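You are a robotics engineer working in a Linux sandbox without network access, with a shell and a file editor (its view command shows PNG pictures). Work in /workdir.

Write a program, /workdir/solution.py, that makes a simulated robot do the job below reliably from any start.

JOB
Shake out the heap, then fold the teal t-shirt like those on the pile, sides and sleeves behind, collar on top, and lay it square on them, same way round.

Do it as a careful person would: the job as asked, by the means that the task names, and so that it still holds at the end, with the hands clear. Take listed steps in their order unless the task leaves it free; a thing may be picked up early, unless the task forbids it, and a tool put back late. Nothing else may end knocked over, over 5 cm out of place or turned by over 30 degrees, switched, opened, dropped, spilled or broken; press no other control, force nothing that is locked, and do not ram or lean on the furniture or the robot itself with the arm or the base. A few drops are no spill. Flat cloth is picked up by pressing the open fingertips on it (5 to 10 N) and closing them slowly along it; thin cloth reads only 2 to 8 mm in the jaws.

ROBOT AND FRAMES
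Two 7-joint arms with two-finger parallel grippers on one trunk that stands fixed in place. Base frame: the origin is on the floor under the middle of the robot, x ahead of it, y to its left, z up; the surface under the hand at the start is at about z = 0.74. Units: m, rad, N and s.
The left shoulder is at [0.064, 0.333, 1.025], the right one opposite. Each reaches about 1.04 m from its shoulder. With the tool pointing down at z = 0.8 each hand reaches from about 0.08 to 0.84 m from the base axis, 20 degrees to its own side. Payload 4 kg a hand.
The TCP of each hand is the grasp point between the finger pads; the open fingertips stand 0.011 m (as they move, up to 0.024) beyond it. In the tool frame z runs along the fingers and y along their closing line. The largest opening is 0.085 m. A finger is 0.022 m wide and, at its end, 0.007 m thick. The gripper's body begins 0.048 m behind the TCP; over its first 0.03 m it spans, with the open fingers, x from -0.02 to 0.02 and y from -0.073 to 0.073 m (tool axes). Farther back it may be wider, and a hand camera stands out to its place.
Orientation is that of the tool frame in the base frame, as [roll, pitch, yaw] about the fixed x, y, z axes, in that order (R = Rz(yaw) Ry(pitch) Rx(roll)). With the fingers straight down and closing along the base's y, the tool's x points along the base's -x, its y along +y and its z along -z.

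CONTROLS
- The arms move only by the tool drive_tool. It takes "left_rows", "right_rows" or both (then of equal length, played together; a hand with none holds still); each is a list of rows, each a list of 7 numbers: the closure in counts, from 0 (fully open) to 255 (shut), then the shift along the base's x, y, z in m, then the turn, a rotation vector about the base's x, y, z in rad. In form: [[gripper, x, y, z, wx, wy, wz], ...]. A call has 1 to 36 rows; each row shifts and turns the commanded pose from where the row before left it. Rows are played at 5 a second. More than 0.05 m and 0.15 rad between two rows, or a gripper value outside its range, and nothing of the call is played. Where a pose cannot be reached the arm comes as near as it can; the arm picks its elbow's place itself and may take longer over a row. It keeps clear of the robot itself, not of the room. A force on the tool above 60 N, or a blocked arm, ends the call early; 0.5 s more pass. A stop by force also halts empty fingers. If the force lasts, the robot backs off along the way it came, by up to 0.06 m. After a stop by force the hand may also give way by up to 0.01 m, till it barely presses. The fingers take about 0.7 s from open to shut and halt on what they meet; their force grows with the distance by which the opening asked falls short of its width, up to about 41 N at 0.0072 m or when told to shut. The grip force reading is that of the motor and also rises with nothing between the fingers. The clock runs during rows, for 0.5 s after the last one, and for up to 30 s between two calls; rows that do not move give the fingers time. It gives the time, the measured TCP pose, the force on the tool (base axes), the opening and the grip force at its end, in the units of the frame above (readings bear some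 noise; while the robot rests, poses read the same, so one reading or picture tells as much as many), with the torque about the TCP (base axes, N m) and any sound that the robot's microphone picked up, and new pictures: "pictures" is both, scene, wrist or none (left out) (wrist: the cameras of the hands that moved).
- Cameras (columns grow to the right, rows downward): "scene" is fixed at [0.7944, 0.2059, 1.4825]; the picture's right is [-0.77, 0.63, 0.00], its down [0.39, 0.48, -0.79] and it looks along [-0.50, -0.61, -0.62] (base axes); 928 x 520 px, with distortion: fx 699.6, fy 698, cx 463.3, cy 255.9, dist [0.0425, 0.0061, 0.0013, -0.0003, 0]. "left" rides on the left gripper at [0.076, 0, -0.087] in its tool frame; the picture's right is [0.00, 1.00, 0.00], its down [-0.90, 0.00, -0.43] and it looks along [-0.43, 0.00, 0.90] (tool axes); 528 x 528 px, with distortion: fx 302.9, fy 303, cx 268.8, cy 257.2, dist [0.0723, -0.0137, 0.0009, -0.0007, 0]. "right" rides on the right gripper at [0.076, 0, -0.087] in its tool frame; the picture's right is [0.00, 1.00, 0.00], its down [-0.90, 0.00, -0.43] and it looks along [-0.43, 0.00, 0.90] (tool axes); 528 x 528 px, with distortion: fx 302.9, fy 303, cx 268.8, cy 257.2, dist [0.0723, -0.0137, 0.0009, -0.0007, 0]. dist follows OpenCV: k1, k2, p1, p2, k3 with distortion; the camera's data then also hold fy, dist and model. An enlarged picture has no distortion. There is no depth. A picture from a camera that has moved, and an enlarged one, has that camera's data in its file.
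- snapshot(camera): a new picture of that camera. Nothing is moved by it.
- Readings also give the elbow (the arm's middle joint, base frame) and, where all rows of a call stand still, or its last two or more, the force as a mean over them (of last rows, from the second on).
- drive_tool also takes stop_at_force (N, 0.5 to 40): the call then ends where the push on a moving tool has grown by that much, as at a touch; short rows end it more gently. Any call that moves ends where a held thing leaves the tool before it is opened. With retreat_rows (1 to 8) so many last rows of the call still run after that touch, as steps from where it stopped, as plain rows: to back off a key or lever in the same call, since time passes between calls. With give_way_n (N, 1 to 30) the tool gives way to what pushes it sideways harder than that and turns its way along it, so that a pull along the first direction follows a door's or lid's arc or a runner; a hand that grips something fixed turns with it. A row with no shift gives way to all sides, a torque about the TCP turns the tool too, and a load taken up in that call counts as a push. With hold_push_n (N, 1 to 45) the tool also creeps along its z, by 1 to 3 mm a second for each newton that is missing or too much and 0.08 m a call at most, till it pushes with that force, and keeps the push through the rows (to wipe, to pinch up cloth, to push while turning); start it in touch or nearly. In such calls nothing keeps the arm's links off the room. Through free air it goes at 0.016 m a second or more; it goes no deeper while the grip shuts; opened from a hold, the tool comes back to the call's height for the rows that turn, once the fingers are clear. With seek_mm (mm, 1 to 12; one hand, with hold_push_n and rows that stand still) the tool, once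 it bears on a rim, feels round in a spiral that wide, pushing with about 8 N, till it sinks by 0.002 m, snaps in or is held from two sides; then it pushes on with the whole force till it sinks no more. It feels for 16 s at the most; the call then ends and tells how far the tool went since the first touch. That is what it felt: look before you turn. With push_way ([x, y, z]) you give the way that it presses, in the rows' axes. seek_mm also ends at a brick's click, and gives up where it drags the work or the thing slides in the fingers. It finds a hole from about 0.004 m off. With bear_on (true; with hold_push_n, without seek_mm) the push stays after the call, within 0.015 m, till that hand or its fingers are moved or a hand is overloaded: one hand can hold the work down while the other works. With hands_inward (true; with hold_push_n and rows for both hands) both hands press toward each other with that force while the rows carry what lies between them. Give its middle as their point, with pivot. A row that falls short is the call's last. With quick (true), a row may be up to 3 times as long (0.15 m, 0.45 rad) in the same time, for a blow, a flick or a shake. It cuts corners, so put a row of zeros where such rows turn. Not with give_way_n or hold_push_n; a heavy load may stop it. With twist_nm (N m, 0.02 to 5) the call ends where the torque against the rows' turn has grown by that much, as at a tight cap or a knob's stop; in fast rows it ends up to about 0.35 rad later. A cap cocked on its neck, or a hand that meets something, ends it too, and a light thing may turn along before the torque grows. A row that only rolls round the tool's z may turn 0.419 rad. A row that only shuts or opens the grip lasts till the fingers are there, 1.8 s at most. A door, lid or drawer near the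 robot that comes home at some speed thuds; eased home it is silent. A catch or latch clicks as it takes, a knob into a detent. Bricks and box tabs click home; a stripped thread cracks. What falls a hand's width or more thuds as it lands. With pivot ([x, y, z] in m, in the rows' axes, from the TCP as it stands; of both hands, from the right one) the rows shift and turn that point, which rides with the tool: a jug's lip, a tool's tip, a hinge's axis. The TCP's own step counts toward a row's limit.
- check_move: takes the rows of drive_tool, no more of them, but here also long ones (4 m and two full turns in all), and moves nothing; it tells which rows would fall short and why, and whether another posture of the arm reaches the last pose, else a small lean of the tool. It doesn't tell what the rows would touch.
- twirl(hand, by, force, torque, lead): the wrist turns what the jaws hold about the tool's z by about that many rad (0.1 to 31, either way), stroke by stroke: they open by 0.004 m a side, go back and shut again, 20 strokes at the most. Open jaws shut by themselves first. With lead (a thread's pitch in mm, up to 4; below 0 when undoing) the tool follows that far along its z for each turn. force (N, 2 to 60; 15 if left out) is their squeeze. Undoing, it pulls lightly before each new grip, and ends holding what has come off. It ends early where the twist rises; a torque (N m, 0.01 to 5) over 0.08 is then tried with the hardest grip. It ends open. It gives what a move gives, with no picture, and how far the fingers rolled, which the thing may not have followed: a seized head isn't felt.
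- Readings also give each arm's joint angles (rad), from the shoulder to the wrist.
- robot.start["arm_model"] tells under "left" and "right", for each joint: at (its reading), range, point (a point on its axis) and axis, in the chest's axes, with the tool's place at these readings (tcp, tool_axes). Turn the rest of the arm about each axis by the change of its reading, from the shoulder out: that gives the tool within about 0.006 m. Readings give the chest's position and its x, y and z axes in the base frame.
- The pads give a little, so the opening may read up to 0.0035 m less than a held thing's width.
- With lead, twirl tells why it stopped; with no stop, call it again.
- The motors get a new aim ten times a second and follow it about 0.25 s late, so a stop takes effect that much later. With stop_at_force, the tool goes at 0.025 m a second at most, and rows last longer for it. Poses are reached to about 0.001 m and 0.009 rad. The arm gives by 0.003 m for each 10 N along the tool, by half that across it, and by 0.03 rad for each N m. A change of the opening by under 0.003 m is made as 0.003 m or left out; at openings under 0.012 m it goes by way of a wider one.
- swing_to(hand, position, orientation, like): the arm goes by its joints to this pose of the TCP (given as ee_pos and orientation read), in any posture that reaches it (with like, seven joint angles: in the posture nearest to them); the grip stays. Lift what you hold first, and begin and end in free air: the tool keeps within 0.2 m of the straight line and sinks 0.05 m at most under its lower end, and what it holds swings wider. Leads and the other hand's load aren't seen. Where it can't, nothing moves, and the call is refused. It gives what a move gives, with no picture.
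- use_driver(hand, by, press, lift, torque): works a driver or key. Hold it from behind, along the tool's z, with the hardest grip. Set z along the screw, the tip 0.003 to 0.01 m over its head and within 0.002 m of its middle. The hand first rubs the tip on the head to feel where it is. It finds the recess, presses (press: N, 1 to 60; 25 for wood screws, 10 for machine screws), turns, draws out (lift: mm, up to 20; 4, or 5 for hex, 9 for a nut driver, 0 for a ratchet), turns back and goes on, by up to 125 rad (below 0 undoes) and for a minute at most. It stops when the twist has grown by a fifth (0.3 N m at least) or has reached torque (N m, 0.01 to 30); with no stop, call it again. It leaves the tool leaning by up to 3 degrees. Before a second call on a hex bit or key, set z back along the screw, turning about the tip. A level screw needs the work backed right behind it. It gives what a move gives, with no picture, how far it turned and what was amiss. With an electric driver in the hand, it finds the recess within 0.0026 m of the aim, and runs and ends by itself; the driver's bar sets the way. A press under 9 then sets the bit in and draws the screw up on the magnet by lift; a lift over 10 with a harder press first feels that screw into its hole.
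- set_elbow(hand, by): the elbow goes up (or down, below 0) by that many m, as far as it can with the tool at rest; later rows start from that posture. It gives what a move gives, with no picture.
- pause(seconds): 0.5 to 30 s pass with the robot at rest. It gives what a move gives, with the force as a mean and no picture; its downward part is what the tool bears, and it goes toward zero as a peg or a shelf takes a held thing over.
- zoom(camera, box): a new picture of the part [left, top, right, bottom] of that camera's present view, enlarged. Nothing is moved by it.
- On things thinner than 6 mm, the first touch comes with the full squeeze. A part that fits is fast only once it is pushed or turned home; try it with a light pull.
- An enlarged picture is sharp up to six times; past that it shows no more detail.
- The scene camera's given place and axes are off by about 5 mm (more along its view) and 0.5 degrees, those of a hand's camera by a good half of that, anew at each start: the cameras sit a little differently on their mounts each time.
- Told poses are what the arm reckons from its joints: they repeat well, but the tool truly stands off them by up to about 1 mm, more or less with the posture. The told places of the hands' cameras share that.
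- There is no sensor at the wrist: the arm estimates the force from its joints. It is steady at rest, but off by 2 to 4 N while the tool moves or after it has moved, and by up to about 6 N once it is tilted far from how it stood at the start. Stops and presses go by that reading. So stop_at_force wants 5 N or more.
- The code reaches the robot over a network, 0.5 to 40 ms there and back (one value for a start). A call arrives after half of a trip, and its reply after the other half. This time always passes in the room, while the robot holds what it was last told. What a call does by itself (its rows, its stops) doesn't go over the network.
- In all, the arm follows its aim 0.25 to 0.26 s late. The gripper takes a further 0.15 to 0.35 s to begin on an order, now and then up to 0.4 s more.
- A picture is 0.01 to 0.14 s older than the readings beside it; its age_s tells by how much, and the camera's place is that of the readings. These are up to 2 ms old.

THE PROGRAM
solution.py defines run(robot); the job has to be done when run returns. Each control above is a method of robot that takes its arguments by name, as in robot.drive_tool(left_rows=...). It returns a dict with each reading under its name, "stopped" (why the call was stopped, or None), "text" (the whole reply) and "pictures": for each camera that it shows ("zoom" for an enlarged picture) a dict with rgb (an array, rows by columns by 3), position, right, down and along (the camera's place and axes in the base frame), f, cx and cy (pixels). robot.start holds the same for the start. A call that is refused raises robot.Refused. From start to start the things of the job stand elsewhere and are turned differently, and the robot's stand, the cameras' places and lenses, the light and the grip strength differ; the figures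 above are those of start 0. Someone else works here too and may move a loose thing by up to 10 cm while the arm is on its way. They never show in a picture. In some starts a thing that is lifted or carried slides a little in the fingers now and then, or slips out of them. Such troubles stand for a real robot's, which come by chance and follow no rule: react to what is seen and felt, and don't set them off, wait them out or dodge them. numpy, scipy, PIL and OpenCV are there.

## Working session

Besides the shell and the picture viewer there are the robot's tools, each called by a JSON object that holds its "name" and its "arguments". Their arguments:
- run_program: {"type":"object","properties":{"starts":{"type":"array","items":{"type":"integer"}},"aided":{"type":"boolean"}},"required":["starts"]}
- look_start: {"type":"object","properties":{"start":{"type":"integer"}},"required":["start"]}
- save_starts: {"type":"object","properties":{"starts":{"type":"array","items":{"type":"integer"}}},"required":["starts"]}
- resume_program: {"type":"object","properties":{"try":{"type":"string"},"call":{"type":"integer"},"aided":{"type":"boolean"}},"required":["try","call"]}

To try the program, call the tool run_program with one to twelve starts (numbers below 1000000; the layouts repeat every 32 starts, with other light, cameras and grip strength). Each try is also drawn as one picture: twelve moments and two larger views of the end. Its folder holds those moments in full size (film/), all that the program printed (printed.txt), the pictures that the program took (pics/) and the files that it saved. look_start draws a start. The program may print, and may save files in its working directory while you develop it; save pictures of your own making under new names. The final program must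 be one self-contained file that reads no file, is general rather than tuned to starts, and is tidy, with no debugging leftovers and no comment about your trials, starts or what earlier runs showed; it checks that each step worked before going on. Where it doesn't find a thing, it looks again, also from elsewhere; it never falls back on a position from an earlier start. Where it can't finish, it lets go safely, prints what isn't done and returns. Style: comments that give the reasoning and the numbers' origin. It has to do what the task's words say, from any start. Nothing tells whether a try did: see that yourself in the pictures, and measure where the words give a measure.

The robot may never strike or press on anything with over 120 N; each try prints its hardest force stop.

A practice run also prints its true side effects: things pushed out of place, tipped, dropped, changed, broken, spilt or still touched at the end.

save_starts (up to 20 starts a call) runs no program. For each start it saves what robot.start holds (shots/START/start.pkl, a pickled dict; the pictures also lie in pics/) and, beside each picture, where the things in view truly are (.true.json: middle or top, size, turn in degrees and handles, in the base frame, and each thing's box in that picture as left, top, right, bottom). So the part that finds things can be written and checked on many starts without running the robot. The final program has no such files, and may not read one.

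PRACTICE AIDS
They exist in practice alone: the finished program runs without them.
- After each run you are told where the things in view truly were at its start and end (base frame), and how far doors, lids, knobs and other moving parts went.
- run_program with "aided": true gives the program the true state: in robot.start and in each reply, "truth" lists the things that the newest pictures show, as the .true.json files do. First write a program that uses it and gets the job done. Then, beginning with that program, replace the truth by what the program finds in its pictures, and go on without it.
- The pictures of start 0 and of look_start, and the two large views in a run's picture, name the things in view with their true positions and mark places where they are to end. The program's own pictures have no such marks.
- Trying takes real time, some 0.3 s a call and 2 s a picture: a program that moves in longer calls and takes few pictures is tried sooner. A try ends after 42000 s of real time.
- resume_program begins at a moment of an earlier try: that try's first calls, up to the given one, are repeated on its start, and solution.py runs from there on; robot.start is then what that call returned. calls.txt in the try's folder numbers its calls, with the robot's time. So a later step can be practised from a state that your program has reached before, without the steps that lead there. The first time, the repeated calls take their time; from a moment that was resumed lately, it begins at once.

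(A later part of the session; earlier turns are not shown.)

```bash
cd /workdir; wc -l fold.py; sed -n 1,360p fold.py
```

```text
1024 fold.py
"""Shake out a heaped t-shirt, fold it like those on the pile and lay it on them.

Opening.  Whatever point of a shirt is held, the cloth that hangs lowest is a hem
corner or a sleeve, and from either of those it is the other one across the
diagonal.  So the hands take the lowest tip in turn; the tip is first trailed onto
the table, where one picture gives its place.  Laid down from the diagonal, the shirt
shows the sleeve above the held hem corner, and from those two it hangs flat.

Folding.  Cloth that is lifted along a line falls into a fold on that line.  The
shirt is lifted by the cross fold, which puts the hem behind, and then by one side
fold, which puts that side and sleeve behind.  The other side goes under as the shirt
is lowered onto the pile in a zigzag.

Whenever the hands are empty they look at the shirt from above, and what they see
decides the next step, so a step that fails is done again from wherever it left off.

Lengths are in m and angles in degrees.  A garment's own axes are x towards its collar
and y to the left of that, seen from above.
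"""
import time

import cv2
import numpy as np
from scipy.optimize import least_squares
from scipy.spatial.transform import Rotation

HANDS = ('left', 'right')
OTHER = {'left': 'right', 'right': 'left'}
TABLE = 0.74
PILE_TOP = TABLE + 0.044        # a board of 0.006 and two shirts of 0.019 each

# The arm's links, from its model.  Poses are planned for the fingertips, where the
# cloth leaves the hand; they stand 0.011 to 0.024 beyond the TCP.
UPPER_ARM, FOREARM, WRIST_TO_TCP, TCP_TO_TIP = 0.42, 0.314, 0.309, 0.022
WIDE = 0.085
MOST_ROWS = 11                  # short calls, so that a lost grip is noticed soon
EMPTY = 0.0008                  # shut jaws read 0, one layer of jersey 0.0012


def mirrored(half):
    half = np.array(half, float)
    return np.vstack([half, half[::-1] * [1, -1]])


# Outlines measured in pictures from above, with the middle of the print as origin.
HEM, SEAM, COLLAR = -0.405, 0.23, 0.252
CROSS_FOLD, SIDE_FOLD = -0.113, 0.137
SHOULDER = (0.202, 0.222)
NECK = [(0.235, 0.085), (COLLAR, 0.072), (0.238, 0.04)]
SLEEVE_TIP = (0.085, 0.36)
SLEEVE = [(-0.03, SEAM), (-0.048, 0.278), SLEEVE_TIP]
SHIRT = mirrored([(HEM, SEAM), *SLEEVE, SHOULDER, *NECK])
HALVED = mirrored([(CROSS_FOLD, SEAM), *SLEEVE, SHOULDER, *NECK])
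FOLDED = mirrored([(-0.109, 0.138), (0.216, 0.138), (0.228, 0.085), (0.242, 0.072), (0.23, 0.04)])
PRINT_AREA = 0.0141             # its yellow part, in square metres
DIAGONAL = 0.77                 # from a hem corner to the far sleeve

# A hanging corner stands out of the pleats above it by only 0.015 to 0.03, and a finger is 0.022 wide.
TIP_INSET = 0.012
# Openings for a pinch: the wider, the more layers it gathers.
TIP_OPENING, SEAM_OPENING, FOLD_OPENING = 0.04, 0.05, 0.07
PUSH = 9                        # N, within the 5 to 10 that pick up flat cloth
SIDE_SPAN = 0.45
OVERLAY = 0.05
SWEEP = 0.05
# The collar's direction when spread (as the held side lies along y) and when halved.
SPREAD_TURN, HALVED_TURN = -75, -20
TIME_ALLOWED = 42000            # s of real time, after which a try is ended


class Setback(Exception):
    """A step did not work; the job goes on from whatever state that leaves."""


def band(back, front, half_width):
    """A rectangle across the garment."""
    return mirrored([(back, half_width), (front, half_width)])


def heading(angle):
    return np.array([np.cos(np.radians(angle)), np.sin(np.radians(angle))])


def bearing(vector):
    return np.degrees(np.arctan2(vector[1], vector[0]))


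def wrapped(angle):
    return (angle + 180) % 360 - 180


def placed(pose, points):
    """Points in a garment's own axes, for the garment at pose (x, y, angle)."""
    c, s = heading(pose[2])
    return np.asarray(points, float) @ [[c, s], [-s, c]] + pose[:2]


def own(pose, points):
    """The inverse of placed."""
    c, s = heading(pose[2])
    return (np.asarray(points, float) - pose[:2]) @ [[c, -s], [s, c]]


# ------------------------------------------------------------------------ vision

CELL = 0.0025
ORIGIN = np.array([0.1, -0.85])
GRID = np.stack(np.meshgrid(np.arange(400), np.arange(600), indexing='ij'), -1) * CELL + ORIGIN


def project(picture, points):
    """The pixels of base frame points."""
    p = points - np.asarray(picture['position'])
    depth = p @ picture['along']
    x, y = (p @ picture[axis] / np.maximum(depth, 1e-3) for axis in ('right', 'down'))
    x, y = np.clip(x, -1.6, 1.6), np.clip(y, -1.6, 1.6)     # the lens model ends there
    k1, k2, p1, p2, k3 = picture.get('dist', np.zeros(5))
    r2 = x * x + y * y
    gain = 1 + r2 * (k1 + r2 * (k2 + r2 * k3))
    u = (x * gain + 2 * p1 * x * y + p2 * (r2 + 2 * x * x)) * picture['f'] + picture['cx']
    v = (y * gain + 2 * p2 * x * y + p1 * (r2 + 2 * y * y)) * picture.get('fy', picture['f']) + picture['cy']
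    return u.astype(np.float32), v.astype(np.float32)


def disc(radius):
    return cv2.getStructuringElement(cv2.MORPH_ELLIPSE, (2 * round(radius / CELL) + 1,) * 2)


def area_of(outline, margin=0.0):
    """The cells that an outline covers, grown or shrunk by a margin."""
    cells = np.zeros(GRID.shape[:2], np.uint8)
    corners = (np.asarray(outline) - ORIGIN)[:, ::-1] / CELL
    cv2.fillPoly(cells, [np.round(corners).astype(np.int32)], 1)
    return (cv2.dilate if margin > 0 else cv2.erode)(cells, disc(abs(margin))) > 0


def blobs(cells, least):
    """The connected parts of at least that area, the largest first."""
    count, labels, stats, _ = cv2.connectedComponentsWithStats(cells.astype(np.uint8))
    sizes = stats[:, cv2.CC_STAT_AREA] * CELL ** 2
    return [labels == i for i in sorted(range(1, count), key=lambda i: -sizes[i]) if sizes[i] >= least]


def sample(image, points):
    """Values of a map at points between its cells."""
    at = np.clip((np.asarray(points) - ORIGIN) / CELL, 0, np.array(image.shape) - 1.001)
    i, j = at.astype(int).T
    a, b = (at % 1).T
    return ((image[i, j] * (1 - b) + image[i, j + 1] * b) * (1 - a)
            + (image[i + 1, j] * (1 - b) + image[i + 1, j + 1] * b) * a)


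def along_edges(outline, step=0.008):
    return np.vstack([np.linspace(a, b, max(1, round(np.linalg.norm(b - a) / step)), endpoint=False)
                      for a, b in zip(outline, np.roll(outline, -1, 0))])


def is_teal(rgb):
    """Red over the other two is 0.45 to 0.7 in the teal cloth, over 0.85 elsewhere."""
    red, others = rgb[..., 0], (rgb[..., 1] + rgb[..., 2]) / 2
    return (red < 0.78 * others) & (others > red + 8)


def dark_lines(rgb):
    """Where plain cloth is 8 % darker than the 0.012 around it.  The knit's stripes make only 3 %."""
    plain = cv2.erode(is_teal(rgb).astype(np.float32), disc(0.0075))
    light = np.log(rgb[..., 1] + rgb[..., 2]) * plain
    fine, broad = (cv2.GaussianBlur(light, (0, 0), cells) / (cv2.GaussianBlur(plain, (0, 0), cells) + 1e-6)
                   for cells in (1, 5))
    return (fine - broad) * plain < -0.08


class Photo:
    """A picture from an open hand, with what is needed to leave the robot out of it."""

    def __init__(self, picture, other_arm):
        self.picture = picture
        self.eye = np.asarray(picture['position'])
        self.other_arm = other_arm      # as balls: (middle, radius)
        rgb = cv2.GaussianBlur(np.asarray(picture['rgb'], np.float32), (0, 0), 0.8) + 1
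        v, u = np.indices(rgb.shape[:2])
        u, v = (u - picture['cx']) / picture['f'], (v - picture['cy']) / picture['f']
        # The open fingers reach into the picture's lower corners, the palm into its bottom.
        clear = ~((v > 0.11) & (abs(u) > 0.31) | (v > 0.55))
        self.clear = clear.astype(np.uint8)
        # Table and walls are near grey, so they give the colour cast.
        grey = clear & (rgb.min(2) > 0.62 * rgb.max(2)) & (rgb.min(2) > 60)
        cast = np.median(rgb[grey], 0) if grey.sum() > 2000 else np.ones(3)
        self.rgb = rgb / (cast / cast.mean()).astype(np.float32)


class TopView:
    """The photos merged into a map of the level plane at one height."""

    def __init__(self, photos, height):
        plane = np.dstack([GRID, np.full(GRID.shape[:2], height)])
        best = np.zeros(GRID.shape[:2])
        self.rgb = np.ones(plane.shape, np.float32)
        self.creases = np.zeros(best.shape, bool)
        for photo in photos:
            u, v = project(photo.picture, plane)
            ray = plane - photo.eye
            ray /= np.linalg.norm(ray, axis=2, keepdims=True)
            # The steepest view counts, since it shifts raised cloth the least.
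            steep = -ray[..., 2] * cv2.remap(photo.clear, u, v, cv2.INTER_NEAREST)
            for middle, radius in photo.other_arm:
                offset = middle - photo.eye
                steep[ray @ offset > np.sqrt(max(offset @ offset - radius ** 2, 0))] = 0
            seen = cv2.remap(photo.rgb, u, v, cv2.INTER_LINEAR, borderMode=cv2.BORDER_REPLICATE)
            self.rgb[steep > best] = seen[steep > best]
            self.creases[steep > best] = dark_lines(seen)[steep > best]
            best = np.maximum(best, steep)
        self.known = best > 0.5
        red, green, blue = self.rgb.transpose(2, 0, 1)
        teal = cv2.morphologyEx((self.known & is_teal(self.rgb)).astype(np.uint8), cv2.MORPH_OPEN, disc(CELL)) > 0
        # Yellow with cloth round it is the print; the white parts of that are holes to fill.
        yellow = self.known & (blue < 0.66 * green) & (red > green) & (red > 60)
        self.print = np.zeros_like(teal)
        for blob in blobs(yellow, 0.0004):
            rim = (cv2.dilate(blob.astype(np.uint8), disc(0.015)) > 0) & ~blob & self.known
            if teal[rim].mean() > 0.3:
                self.print |= blob
        cloth = cv2.morphologyEx((teal | self.print).astype(np.uint8), cv2.MORPH_CLOSE, disc(0.005))
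        contours, _ = cv2.findContours(cloth, cv2.RETR_EXTERNAL, cv2.CHAIN_APPROX_SIMPLE)
        self.cloth = (cv2.drawContours(cloth, contours, -1, 1, -1) > 0) & self.known

    def hide(self, cells):
        self.known = self.known & ~cells
        self.cloth = self.cloth & ~cells
        self.print = self.print & ~cells
        return self

    def matcher(self, outline):
        """A function that tells for a pose which points of an outline are in view, and how far from an edge."""
        bare = cv2.dilate((self.known & ~self.cloth).astype(np.uint8), disc(CELL)) > 0
        gap = cv2.distanceTransform((~(self.cloth & bare)).astype(np.uint8), cv2.DIST_L2, 5) * CELL
        known = cv2.erode(self.known.astype(np.uint8), disc(0.005)).astype(np.float32)
        points = along_edges(outline)
        return lambda pose: [sample(image, placed(np.asarray(pose), points)) for image in (known, gap)]

    def agreement(self, outline, pose, within=0.008, match=None):
        """The share of an outline that lies on the cloth's edges.  What can't be seen counts a little against it."""
        seen, gap = (match or self.matcher(outline))(pose)
        return (seen * np.clip(1.5 - gap / within, 0, 1)).sum() / (seen.sum() + 15)

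    def fit(self, outline, guesses):
        """The pose that lays an outline on the cloth's edges, and its agreement."""
        match = self.matcher(outline)
        pose = np.array(max(guesses, key=lambda guess: self.agreement(outline, guess, 0.02, match)), float)
        for scale in (0.015, 0.004):
            seen = match(pose)[0] > 0.5
            if seen.sum() > 10:
                pose = least_squares(lambda p: match(p)[1][seen], pose, loss='cauchy', f_scale=scale,
                                     x_scale=[0.01, 0.01, 3], max_nfev=40).x
        return pose, self.agreement(outline, pose, match=match)

    def search(self, outline):
        """For each turn of an outline, the place where it covers the most cloth and the least table."""
        coarse = 4
        votes = np.where(self.cloth, 1, -1).astype(np.float32) * self.known
        votes = cv2.resize(votes, None, fx=1 / coarse, fy=1 / coarse, interpolation=cv2.INTER_AREA)
        reach = int(np.linalg.norm(outline, axis=1).max() / (coarse * CELL)) + 1
        found = []
        for angle in range(-180, 180, 5):
            stencil = np.zeros((2 * reach + 1,) * 2, np.float32)
            corners = placed(np.array([0, 0, angle]), outline)[:, ::-1] / (coarse * CELL) + reach
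            cv2.fillPoly(stencil, [np.round(corners).astype(np.int32)], 1)
            score = cv2.filter2D(votes, -1, stencil, borderType=cv2.BORDER_CONSTANT)
            cell = np.array(np.unravel_index(score.argmax(), score.shape))
            found.append((score.max(), [*(ORIGIN + (cell * coarse + (coarse - 1) / 2) * CELL), angle]))
        found.sort(key=lambda entry: -entry[0])
        return [pose for score, pose in found if score >= 0.9 * found[0][0]] or [found[0][1]]

    def prints(self, turn):
        """The poses of the prints that show nearly whole.  A print is square, so its angle is the one nearest turn."""
        poses = []
        for blob in blobs(cv2.morphologyEx(self.print.astype(np.uint8), cv2.MORPH_CLOSE, disc(0.005)), 0.85 * PRINT_AREA):
            square = GRID[area_of(cv2.convexHull(GRID[blob].astype(np.float32))[:, 0])]
            # Raised to the fourth power, the corners all point one way.
            corners = (((square - square.mean(0)) @ [1, 1j]) ** 4).sum()
            poses.append(np.append(square.mean(0), turn + wrapped(np.angle(-corners, deg=True) - 4 * turn) / 4))
        return poses

    def clearance(self):
        """How far each cell lies from bare table."""
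        return cv2.distanceTransform((self.cloth | ~self.known).astype(np.uint8), cv2.DIST_L2, 5) * CELL

    def share(self, cells, outline):
        """The share of the visible area inside an outline that these cells take up."""
        inside = area_of(outline, -0.008) & self.known
        return cells[inside].sum() / max(inside.sum(), 1)

    def covered(self, outline):
        return self.share(self.cloth, outline)

    def creased(self, outline):
        return self.share(self.creases, outline)

    def extent(self, start, angle):
        """How far the cloth reaches from a point in a direction, looking no farther than 0.3."""
        steps = np.arange(0, 0.3, CELL / 2)
        return steps[sample(self.cloth, start + np.outer(steps, heading(angle))) > 0.5].max(initial=0)


def find_pile(photos, before):
    """The pose of the pile's top shirt.  Where it is hidden or has not clearly moved, the pose from before."""
    view = TopView(photos, PILE_TOP)
    for pose in view.prints(0):
        # The print gives the pose, since the lower shirt blurs the outline; that tells where the collar is.
        agreement, pose = max((view.agreement(FOLDED, pose + [0, 0, turn], 0.012), (*pose[:2], pose[2] + turn))
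                              for turn in (0, 90, 180, -90))
        whole = view.known[area_of(placed(pose, band(-0.075, 0.075, 0.075)))].all()
        moved = before is None or (np.hypot(*(pose - before)[:2]) < 0.13
                                   and agreement > view.agreement(FOLDED, before, 0.012) + 0.04)
        if whole and moved and agreement > 0.6:
            return np.array(pose)
    return before


def find_wall(photo, pile):
    """The y of the wall on the right: the longest straight step in colour that runs along x."""
    view = TopView([photo], TABLE)
    view.hide(cv2.dilate(view.cloth.astype(np.uint8), disc(0.03)) > 0)
    colour = cv2.GaussianBlur(np.log(view.rgb), (0, 0), 1)
    usable = cv2.erode(view.known.astype(np.uint8), disc(0.015)) > 0
    usable &= (abs(GRID[..., 0] - pile[0] - 0.25) < 0.3) & (abs(GRID[..., 1] - pile[1] + 0.7) < 0.17)
    # Shadows change the brightness gradually and leave the tint, so the tint weighs more.
    step = np.roll(colour, 2, 1) - np.roll(colour, -2, 1)
    step = np.dstack([step.mean(2), 4 * (step[..., 0] - step[..., 2])]) * usable[..., None]
    strength = np.linalg.norm(step.sum(0), axis=1) / (usable.sum(0) + 30)
    return GRID[0, strength.argmax(), 1] if strength.max() > 0.04 else None


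# ------------------------------------------------------------------------ motion

def spot(xy, z, yaw, tilt=0.0):
    """A waypoint: the fingertips' place, the camera's side, and the outward tilt that is wanted."""
    return np.array([xy[0], xy[1], z, yaw, tilt], float)


class Arms:
    """Moves the hands along waypoints and watches what they hold."""

    def __init__(self, robot):
        self.robot = robot
        self.state = dict(robot.start)
        chest = np.array(self.state['chest position'])
        self.shoulder = {hand: chest + self.state['arm_model'][hand]['point'][1] for hand in HANDS}
        self.opening = dict.fromkeys(HANDS, WIDE)
        self.holding = set()
        self.at = {}

    def call(self, name, **arguments):
        try:
            reply = getattr(self.robot, name)(**arguments)
        except self.robot.Refused as refusal:
            reply = dict(self.robot.pause(seconds=0.5), stopped=f'refused: {refusal}')
        self.state.update(reply)
        return reply
```

```bash
cd /workdir; sed -n 360,700p fold.py
```

```text
    def tcp(self, hand):
        return np.array(self.state[hand + '_ee_pos']), Rotation.from_euler('xyz', self.state[hand + '_orientation'])

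    def tip(self, hand):
        position, turn = self.tcp(hand)
        return position + turn.apply([0, 0, TCP_TO_TIP])

    def outward(self, hand, xy):
        return bearing(np.asarray(xy) - self.shoulder[hand][:2])

    def facing(self, hand, xy, z, tilt=0.0):
        """A waypoint with the camera on the far side, where the wrist is in the middle of its range."""
        return spot(xy, z, self.outward(hand, xy), tilt)

    def pose(self, hand, point):
        """The TCP pose for a waypoint.  The tool tilts in the arm's plane, as little as the joints allow."""
        offset = point[:3] - self.shoulder[hand]
        tilt = np.radians(np.arange(-25, 95, 0.25))
        out = np.hypot(*offset[:2]) - (WRIST_TO_TCP + TCP_TO_TIP) * np.sin(tilt)
        up = offset[2] + (WRIST_TO_TCP + TCP_TO_TIP) * np.cos(tilt)
        span = np.hypot(out, up)
        forearm = np.arctan2(out, up) + np.arccos(
            np.clip((span ** 2 + FOREARM ** 2 - UPPER_ARM ** 2) / (2 * span * FOREARM), -1, 1))
        # The elbow allows spans from 0.24 to 0.73 and the wrist bends by 2.04 rad; keep some reserve.
        beyond = (np.maximum(span - 0.70, 0) + np.maximum(0.26 - span, 0)
                  + 0.2 * np.maximum(np.pi - tilt - forearm - 1.92, 0))
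        tilt = tilt[np.argmin(100 * beyond + abs(tilt - np.radians(point[4])))]
        axis = np.append(heading(bearing(offset) - 90), 0)
        turn = Rotation.from_rotvec(axis * tilt) * Rotation.from_euler('xz', [180, point[3]], degrees=True)
        return point[:3] - turn.apply([0, 0, TCP_TO_TIP]), turn

    def row(self, hand, shift=(0, 0, 0), turn=(0, 0, 0)):
        return [float(value) for value in (255 * max(1 - self.opening[hand] / WIDE, 0), *shift, *turn)]

    def drive(self, rows, **options):
        return self.call('drive_tool', **{hand + '_rows': rows[hand] for hand in rows}, **options)

    def check_hold(self):
        lost = {hand for hand in self.holding if self.state[hand + '_width'] < EMPTY}
        self.holding -= lost
        if lost:
            raise Setback('no cloth in the %s hand' % ' and '.join(sorted(lost)))

    def move(self, paths, speed=0.25):
        """Take each hand through its waypoints; the hands reach their nth waypoints together."""
        track = {hand: [self.at[hand]] for hand in paths}
        for leg in range(max(map(len, paths.values()))):
            ends = {hand: (track[hand][-1], path[min(leg, len(path) - 1)]) for hand, path in paths.items()}
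            length = max(np.linalg.norm((b - a)[:3]) for a, b in ends.values())
            for count in range(int(length / (0.2 * speed) + 1), 80):
                points = {hand: np.linspace(a, b, count + 1) for hand, (a, b) in ends.items()}
                turns = [Rotation.concatenate([self.pose(hand, p)[1] for p in points[hand]]) for hand in paths]
                if max((turn[1:] * turn[:-1].inv()).magnitude().max() for turn in turns) < 0.28:
                    break
            for hand in paths:
                track[hand] += list(points[hand][1:])
        done, last, stops = 0, len(track[hand]) - 1, 0
        while done < last:
            upto = done + int(np.ceil((last - done) / np.ceil((last - done) / MOST_ROWS)))
            rows = {}
            for hand in paths:
                poses = [self.tcp(hand)] + [self.pose(hand, p) for p in track[hand][done + 1:upto + 1]]
                rows[hand] = [self.row(hand, q - p, (s * r.inv()).as_rotvec())
                              for (p, r), (q, s) in zip(poses, poses[1:])]
            steps = np.vstack(list(rows.values()))
            quick = (np.linalg.norm(steps[:, 1:4], axis=1).max() > 0.0499
                     or np.linalg.norm(steps[:, 4:], axis=1).max() > 0.1499)
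            stopped = self.drive(rows, quick=bool(quick))['stopped']
            misses = [sum(np.linalg.norm(track[hand][i][:3] - self.tip(hand)) for hand in paths)
                      for i in range(done + 1, upto + 1)]
            # A row that can't be reached also ends a call, without counting as a stop.
            stopped = stopped or misses[-1] > 0.03 and 'a hand fell short of its aim'
            done = done + 1 + int(np.argmin(misses)) if stopped else upto
            stops += bool(stopped)
            for hand in paths:
                self.at[hand] = np.append(self.tip(hand), track[hand][done][3:]) if stopped else track[hand][done]
            self.check_hold()
            if stopped and (stops > 3 or 'force' in stopped or 'block' in stopped):
                raise Setback(stopped)

    def still(self, hands, rows=1, **options):
        """Work the fingers or press, with no shift of the hands' own."""
        return self.drive({hand: [self.row(hand)] * rows for hand in hands}, **options)['stopped']

    def open(self, hands, opening=WIDE):
        """The fingers open with the next rows."""
        self.opening.update(dict.fromkeys(hands, opening))
        self.holding -= set(hands)

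    def shut(self, hands):
        """Shut the fingers and check that they hold cloth."""
        self.opening.update(dict.fromkeys(hands, 0))
        for _ in range(3):
            self.still(hands)
            if max(self.state[hand + '_width'] for hand in hands) < 0.011:
                break
        self.holding |= set(hands)
        self.check_hold()

    def pinch(self, targets, opening, unsure=0.0):
        """Pick up flat cloth: press the open fingertips on it at the targets and close them along it.

        Where something may stand higher than the targets, by unsure, the hands feel their way down.
        """
        self.opening.update(dict.fromkeys(targets, opening))
        paths = {}
        for hand, point in targets.items():
            # The fingertips draw back as they open, and tilted ones touch with an edge first.
            slant = np.linalg.norm(self.pose(hand, point)[1].apply([0, 0, 1])[:2])
            gap = 0.0105 - 0.013 * (opening / WIDE) ** 2 + 0.011 * slant + unsure
            paths[hand] = [point + [0, 0, gap + height, 0, 0] for height in (0.08, 0.04, 0.012, 0)]
        self.move(paths, 0.4)
        if unsure:
            count = int(unsure / 0.03) + 1
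            self.drive({hand: [self.row(hand, (0, 0, -unsure / count))] * count for hand in targets}, stop_at_force=7)
        press = dict(hold_push_n=PUSH, push_way=[0, 0, -1])
        for _ in range(8):
            self.still(targets, 4, **press)
            if min(self.state[hand + '_contact_force'][2] for hand in targets) < PUSH - 3.5:
                continue
            self.opening.update({hand: min(0.013, self.opening[hand]) for hand in targets})
            if not self.still(targets, 1, **press):
                break
            # Fingers that stick and slip read as a dropped thing; press again from where they stand.
            self.opening.update({hand: max(self.state[hand + '_width'], 0.013) for hand in targets})
        else:
            raise Setback('the fingers found nothing to press on')
        for hand in targets:
            self.at[hand] = np.append(self.tip(hand), self.at[hand][3:])
        self.shut(targets)

    def release(self, hands, sweep=(0, 0)):
        """Open only a little, so that the fingers don't push the cloth about, move by sweep and rise."""
        self.open(hands, 0.035)
        self.still(hands)
        heights = (0, 0.1) if any(sweep) else (0.1,)
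        self.move({hand: [self.at[hand] + [*sweep, height, 0, 0] for height in heights] for hand in hands})

    def shake(self, hands):
        stroke = np.array([0, 0, 0.1, 0, 0])
        self.move({hand: [self.at[hand] - stroke, self.at[hand]] * 2 + [self.at[hand]] * 2 for hand in hands}, 0.55)

    def photo(self, hand, picture=None):
        other = OTHER[hand]
        tcp, turn = self.tcp(other)
        joints = [self.shoulder[other], np.array(self.state[other + '_elbow']),
                  tcp - turn.apply([0, 0, WRIST_TO_TCP]), tcp - turn.apply([0, 0, 0.02])]
        balls = [(point, 0.06) for a, b in zip(joints, joints[1:]) for point in np.linspace(a, b, 10)]
        balls += [(tcp + turn.apply(place), 0.05) for place in ([0.08, 0, -0.11], [0, 0.04, -0.06], [0, -0.04, -0.06])]
        return Photo(picture or self.call('snapshot', camera=hand)['pictures'][hand], balls)

    def swing(self, hand, point, inward=0.0):
        """Go by the joints into the working posture: elbow up, or turned inward by so many rad.

        Rows let the elbow drift, by 0.1 sideways when the hand makes half a turn.
        """
        position, turn = self.pose(hand, point)
        self.call('swing_to', hand=hand, position=position.tolist(), orientation=turn.as_euler('xyz').tolist(),
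                  like=[inward, 0.3, inward, 1.2, 0, 1.2, 0])
        self.at[hand] = np.append(self.tip(hand), point[3:])

    def unpark(self, points):
        """From the start posture, which has the cameras on the near side, to the working one."""
        rows = {}
        for hand, y in zip(HANDS, (0.15, -0.26)):
            # Half a turn swings the camera past the hand's right, so first get clear of the wall.
            shift = (np.array([0.45, y, 1.15]) - self.tcp(hand)[0]) / 8
            rows[hand] = [self.row(hand, shift)] * 8
        self.drive(rows, quick=True)
        for hand, point in points.items():
            self.swing(hand, point)


# ----------------------------------------------------------------------- the job

class Job:
    def __init__(self, robot):
        self.arms = Arms(robot)
        self.began = time.monotonic()
        self.photos = []
        self.pile = None        # pose of the print on the pile's top shirt
        self.wall = None        # y of the wall
        self.right = None       # y where the working strip ends on the wall's side
        self.near = None        # x where it ends on the robot's side
        self.hang = DIAGONAL    # how far the shirt is expected to hang from the hand that holds it
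        self.lays = 0           # how often it has been spread since it was shaken out
        self.on_pile = False

    def time_used(self):
        return (time.monotonic() - self.began) / TIME_ALLOWED

    # -- looking

    def lookouts(self):
        """Both cameras about 0.65 above the table, one over the pile and one over the strip beside it."""
        left, right = (0.2, -0.25) if self.right is None else (self.pile[1], self.right + 0.26)
        return {'left': spot((0.5, left), 1.25, 0, 15), 'right': spot((0.53, right), 1.28, 0, 17)}

    def look(self):
        arms = self.arms
        arms.open(HANDS)
        # Outward first: rising close to the shoulder would throw the elbow round.
        arms.move({hand: [spot(lookout, min(arms.at[hand][2] + 0.15, lookout[2]), 0, 5)]
                   for hand, lookout in self.lookouts().items()}, 0.45)
        for hand, lookout in self.lookouts().items():
            arms.swing(hand, lookout)
        self.take_photos()

    def take_photos(self):
        self.photos = [self.arms.photo(hand) for hand in HANDS]

    def survey(self):
        """Find the pile and the wall, which bound the strip of table that is free to work on."""
        arms = self.arms
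        arms.unpark(self.lookouts())
        for xy in (None, (0.42, 0.05), (0.42, 0.35), (0.62, 0.2)):
            if xy:
                arms.move({'left': [spot(xy, 1.2, 0, 15)]}, 0.4)
            self.take_photos()
            self.pile = find_pile(self.photos, None)
            if self.pile is not None:
                break
        else:
            raise LookupError('the pile of folded shirts was not found')
        wall = find_wall(self.photos[1], self.pile)
        # If it isn't seen, allow no more room than the shirt needs.
        self.wall = self.pile[1] - 0.66 if wall is None else wall
        # Farther from the pile than 0.70 the left arm could not help.
        self.right = max(self.wall, self.pile[1] - 0.70)
        # The pile stands at the table's edge, and the hands come no nearer than 0.26.
        self.near = max(0.26, self.pile[0] - 0.17)

    def pile_area(self, margin):
        """The pile with its board and the shirt below, which stand out by up to 0.015."""
        return area_of(placed(self.pile, band(-0.12, 0.27, 0.153)), margin)

    def by_pile(self, xy, margin):
        return sample(self.pile_area(margin), [xy])[0] > 0.5

    def shirt_view(self, photos, height=TABLE + 0.004):
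        """The map without the pile, which has the shirt's colour, and with the shirt as its only cloth."""
        view = TopView(photos, height).hide(self.pile_area(0.015))
        # Seen at a slant, the pile's top also hides or mimics cloth beside it.
        corners = np.c_[placed(self.pile, band(-0.12, 0.26, 0.15)), np.full(4, PILE_TOP)]
        for photo in photos:
            stretch = (photo.eye[2] - height) / (photo.eye[2] - PILE_TOP)
            view.hide(area_of((photo.eye + (corners - photo.eye) * stretch)[:, :2], 0.005))
        parts = blobs(view.cloth, 0.004)
        if not parts:
            raise Setback('the shirt is not in view')
        return view.hide(view.cloth & ~parts[0])

    def find_shirt(self):
        """The map of the shirt, or None if it lies on the pile."""
        for shift in (None, (0.17, 0.1), (-0.08, 0.15)):
            if shift:
                self.arms.move({hand: [lookout + [*shift, 0, 0, 0]] for hand, lookout in self.lookouts().items()}, 0.4)
                self.photos += [self.arms.photo(hand) for hand in HANDS]
            try:
                return self.shirt_view(self.photos)
            except Setback:
                pass
        if not self.flaw():
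            raise LookupError('the shirt is nowhere on the table')

    def pinchable(self, view, margin):
        """The points of cloth, that far from its edge, where the open fingers have room and table under them."""
        room = ~self.pile_area(0.025) & (GRID[..., 1] > self.wall + 0.085) & (GRID[..., 0] > self.near)
        points = GRID[view.cloth & room & (view.clearance() > margin)]
        if not len(points):
            raise Setback('no part of the shirt can be pinched')
        return points

    def nearest(self, view, xy, margin):
        points = self.pinchable(view, margin)
        return points[np.linalg.norm(points - xy, axis=1).argmin()]

    def tip_hold(self, view, direction, inset):
        """The point that far inside the tip of cloth that reaches farthest in a direction."""
        points = GRID[cv2.morphologyEx(view.cloth.astype(np.uint8), cv2.MORPH_OPEN, disc(CELL)) > 0]
        tip = points[np.argmax(points @ direction)]
        # Half-way round a small arc about the tip lies the middle of the cloth behind it.
        arc = points[abs(np.linalg.norm(points - tip, axis=1) - 0.02) < CELL]
        return self.nearest(view, tip + inset * heading(bearing(arc.mean(0) - tip if len(arc) else -direction)), 0)

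    # -- taking hold

    def pinch(self, targets, opening):
        """Near the pile a finger might come down on its edge."""
        near_pile = any(self.by_pile(point[:2], 0.05) for point in targets.values())
        self.arms.pinch(targets, opening, PILE_TOP - TABLE if near_pile else 0)

    def take_tip(self, hand, direction, watch):
        """Look from watch and pinch the tip that reaches farthest in a direction; after a miss, a little deeper."""
        arms = self.arms
        for misses in range(3):
            arms.open([hand])
            if np.linalg.norm(arms.at[hand] - watch) > 0.01:
                arms.move({hand: [watch]}, 0.4)
            xy = self.tip_hold(self.shirt_view([arms.photo(hand)], TABLE + 0.006), direction, TIP_INSET + 0.01 * misses)
            if OTHER[hand] in arms.holding and np.linalg.norm(xy - arms.at[OTHER[hand]][:2]) < 0.19:
                raise Setback('the tip lies too close to the hand that holds the shirt')
            try:
                return self.pinch({hand: arms.facing(hand, xy, TABLE)}, TIP_OPENING + 0.008 * misses)
            except Setback:
                if misses == 2:
                    raise

    def waiting(self):
        """Where each hand is out of the other's way."""
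        return {'left': [spot((0.5, self.pile[1] + 0.08), 1.15, -30, 15)],
                'right': [spot((0.68, self.right + 0.11), 1.15, 0, 15)]}

    def grasp(self):
        """The right hand takes the shirt from the table, however it lies."""
        arms = self.arms

        def thickest(view):
            # The open hand is 0.073 wide on either side.
            depth = view.clearance() * view.cloth * np.where(GRID[..., 1] < self.wall + 0.11, 1e-3, 1)
            return np.maximum(GRID[depth > 0.9 * depth.max()].mean(0), [0.3, self.wall + 0.11])

        view = self.shirt_view(self.photos, TABLE + 0.06)
        if view.cloth.sum() * CELL ** 2 < 0.06:
            # Look again from close by, since the heap may have been moved meanwhile.
            arms.move({**self.waiting(), 'right': [arms.facing('right', thickest(view), 1.02, 20)]}, 0.4)
            xy = thickest(self.shirt_view([arms.photo('right')], TABLE + 0.06))
            # So small a heap stands about 0.14 high: shut the fingers in its top layers.
            arms.move({'right': [arms.facing('right', xy, TABLE + height) for height in (0.18, 0.08)]}, 0.3)
            try:
                # From a point inside its outline a shirt hangs by about 0.56.
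                self.hang = 0.56
                return arms.shut(['right'])
            except Setback:
                self.look()
        # A shirt that lies loose is taken by the part that stands out most, so that one corner hangs lowest.
        view = self.shirt_view(self.photos)
        points, middle = self.pinchable(view, 0.01), GRID[view.cloth].mean(0)
        reach = np.linalg.norm(points - arms.shoulder['right'][:2], axis=1)
        xy = points[np.argmax(np.linalg.norm(points - middle, axis=1) - 3 * np.maximum(reach - 0.88, 0))]
```

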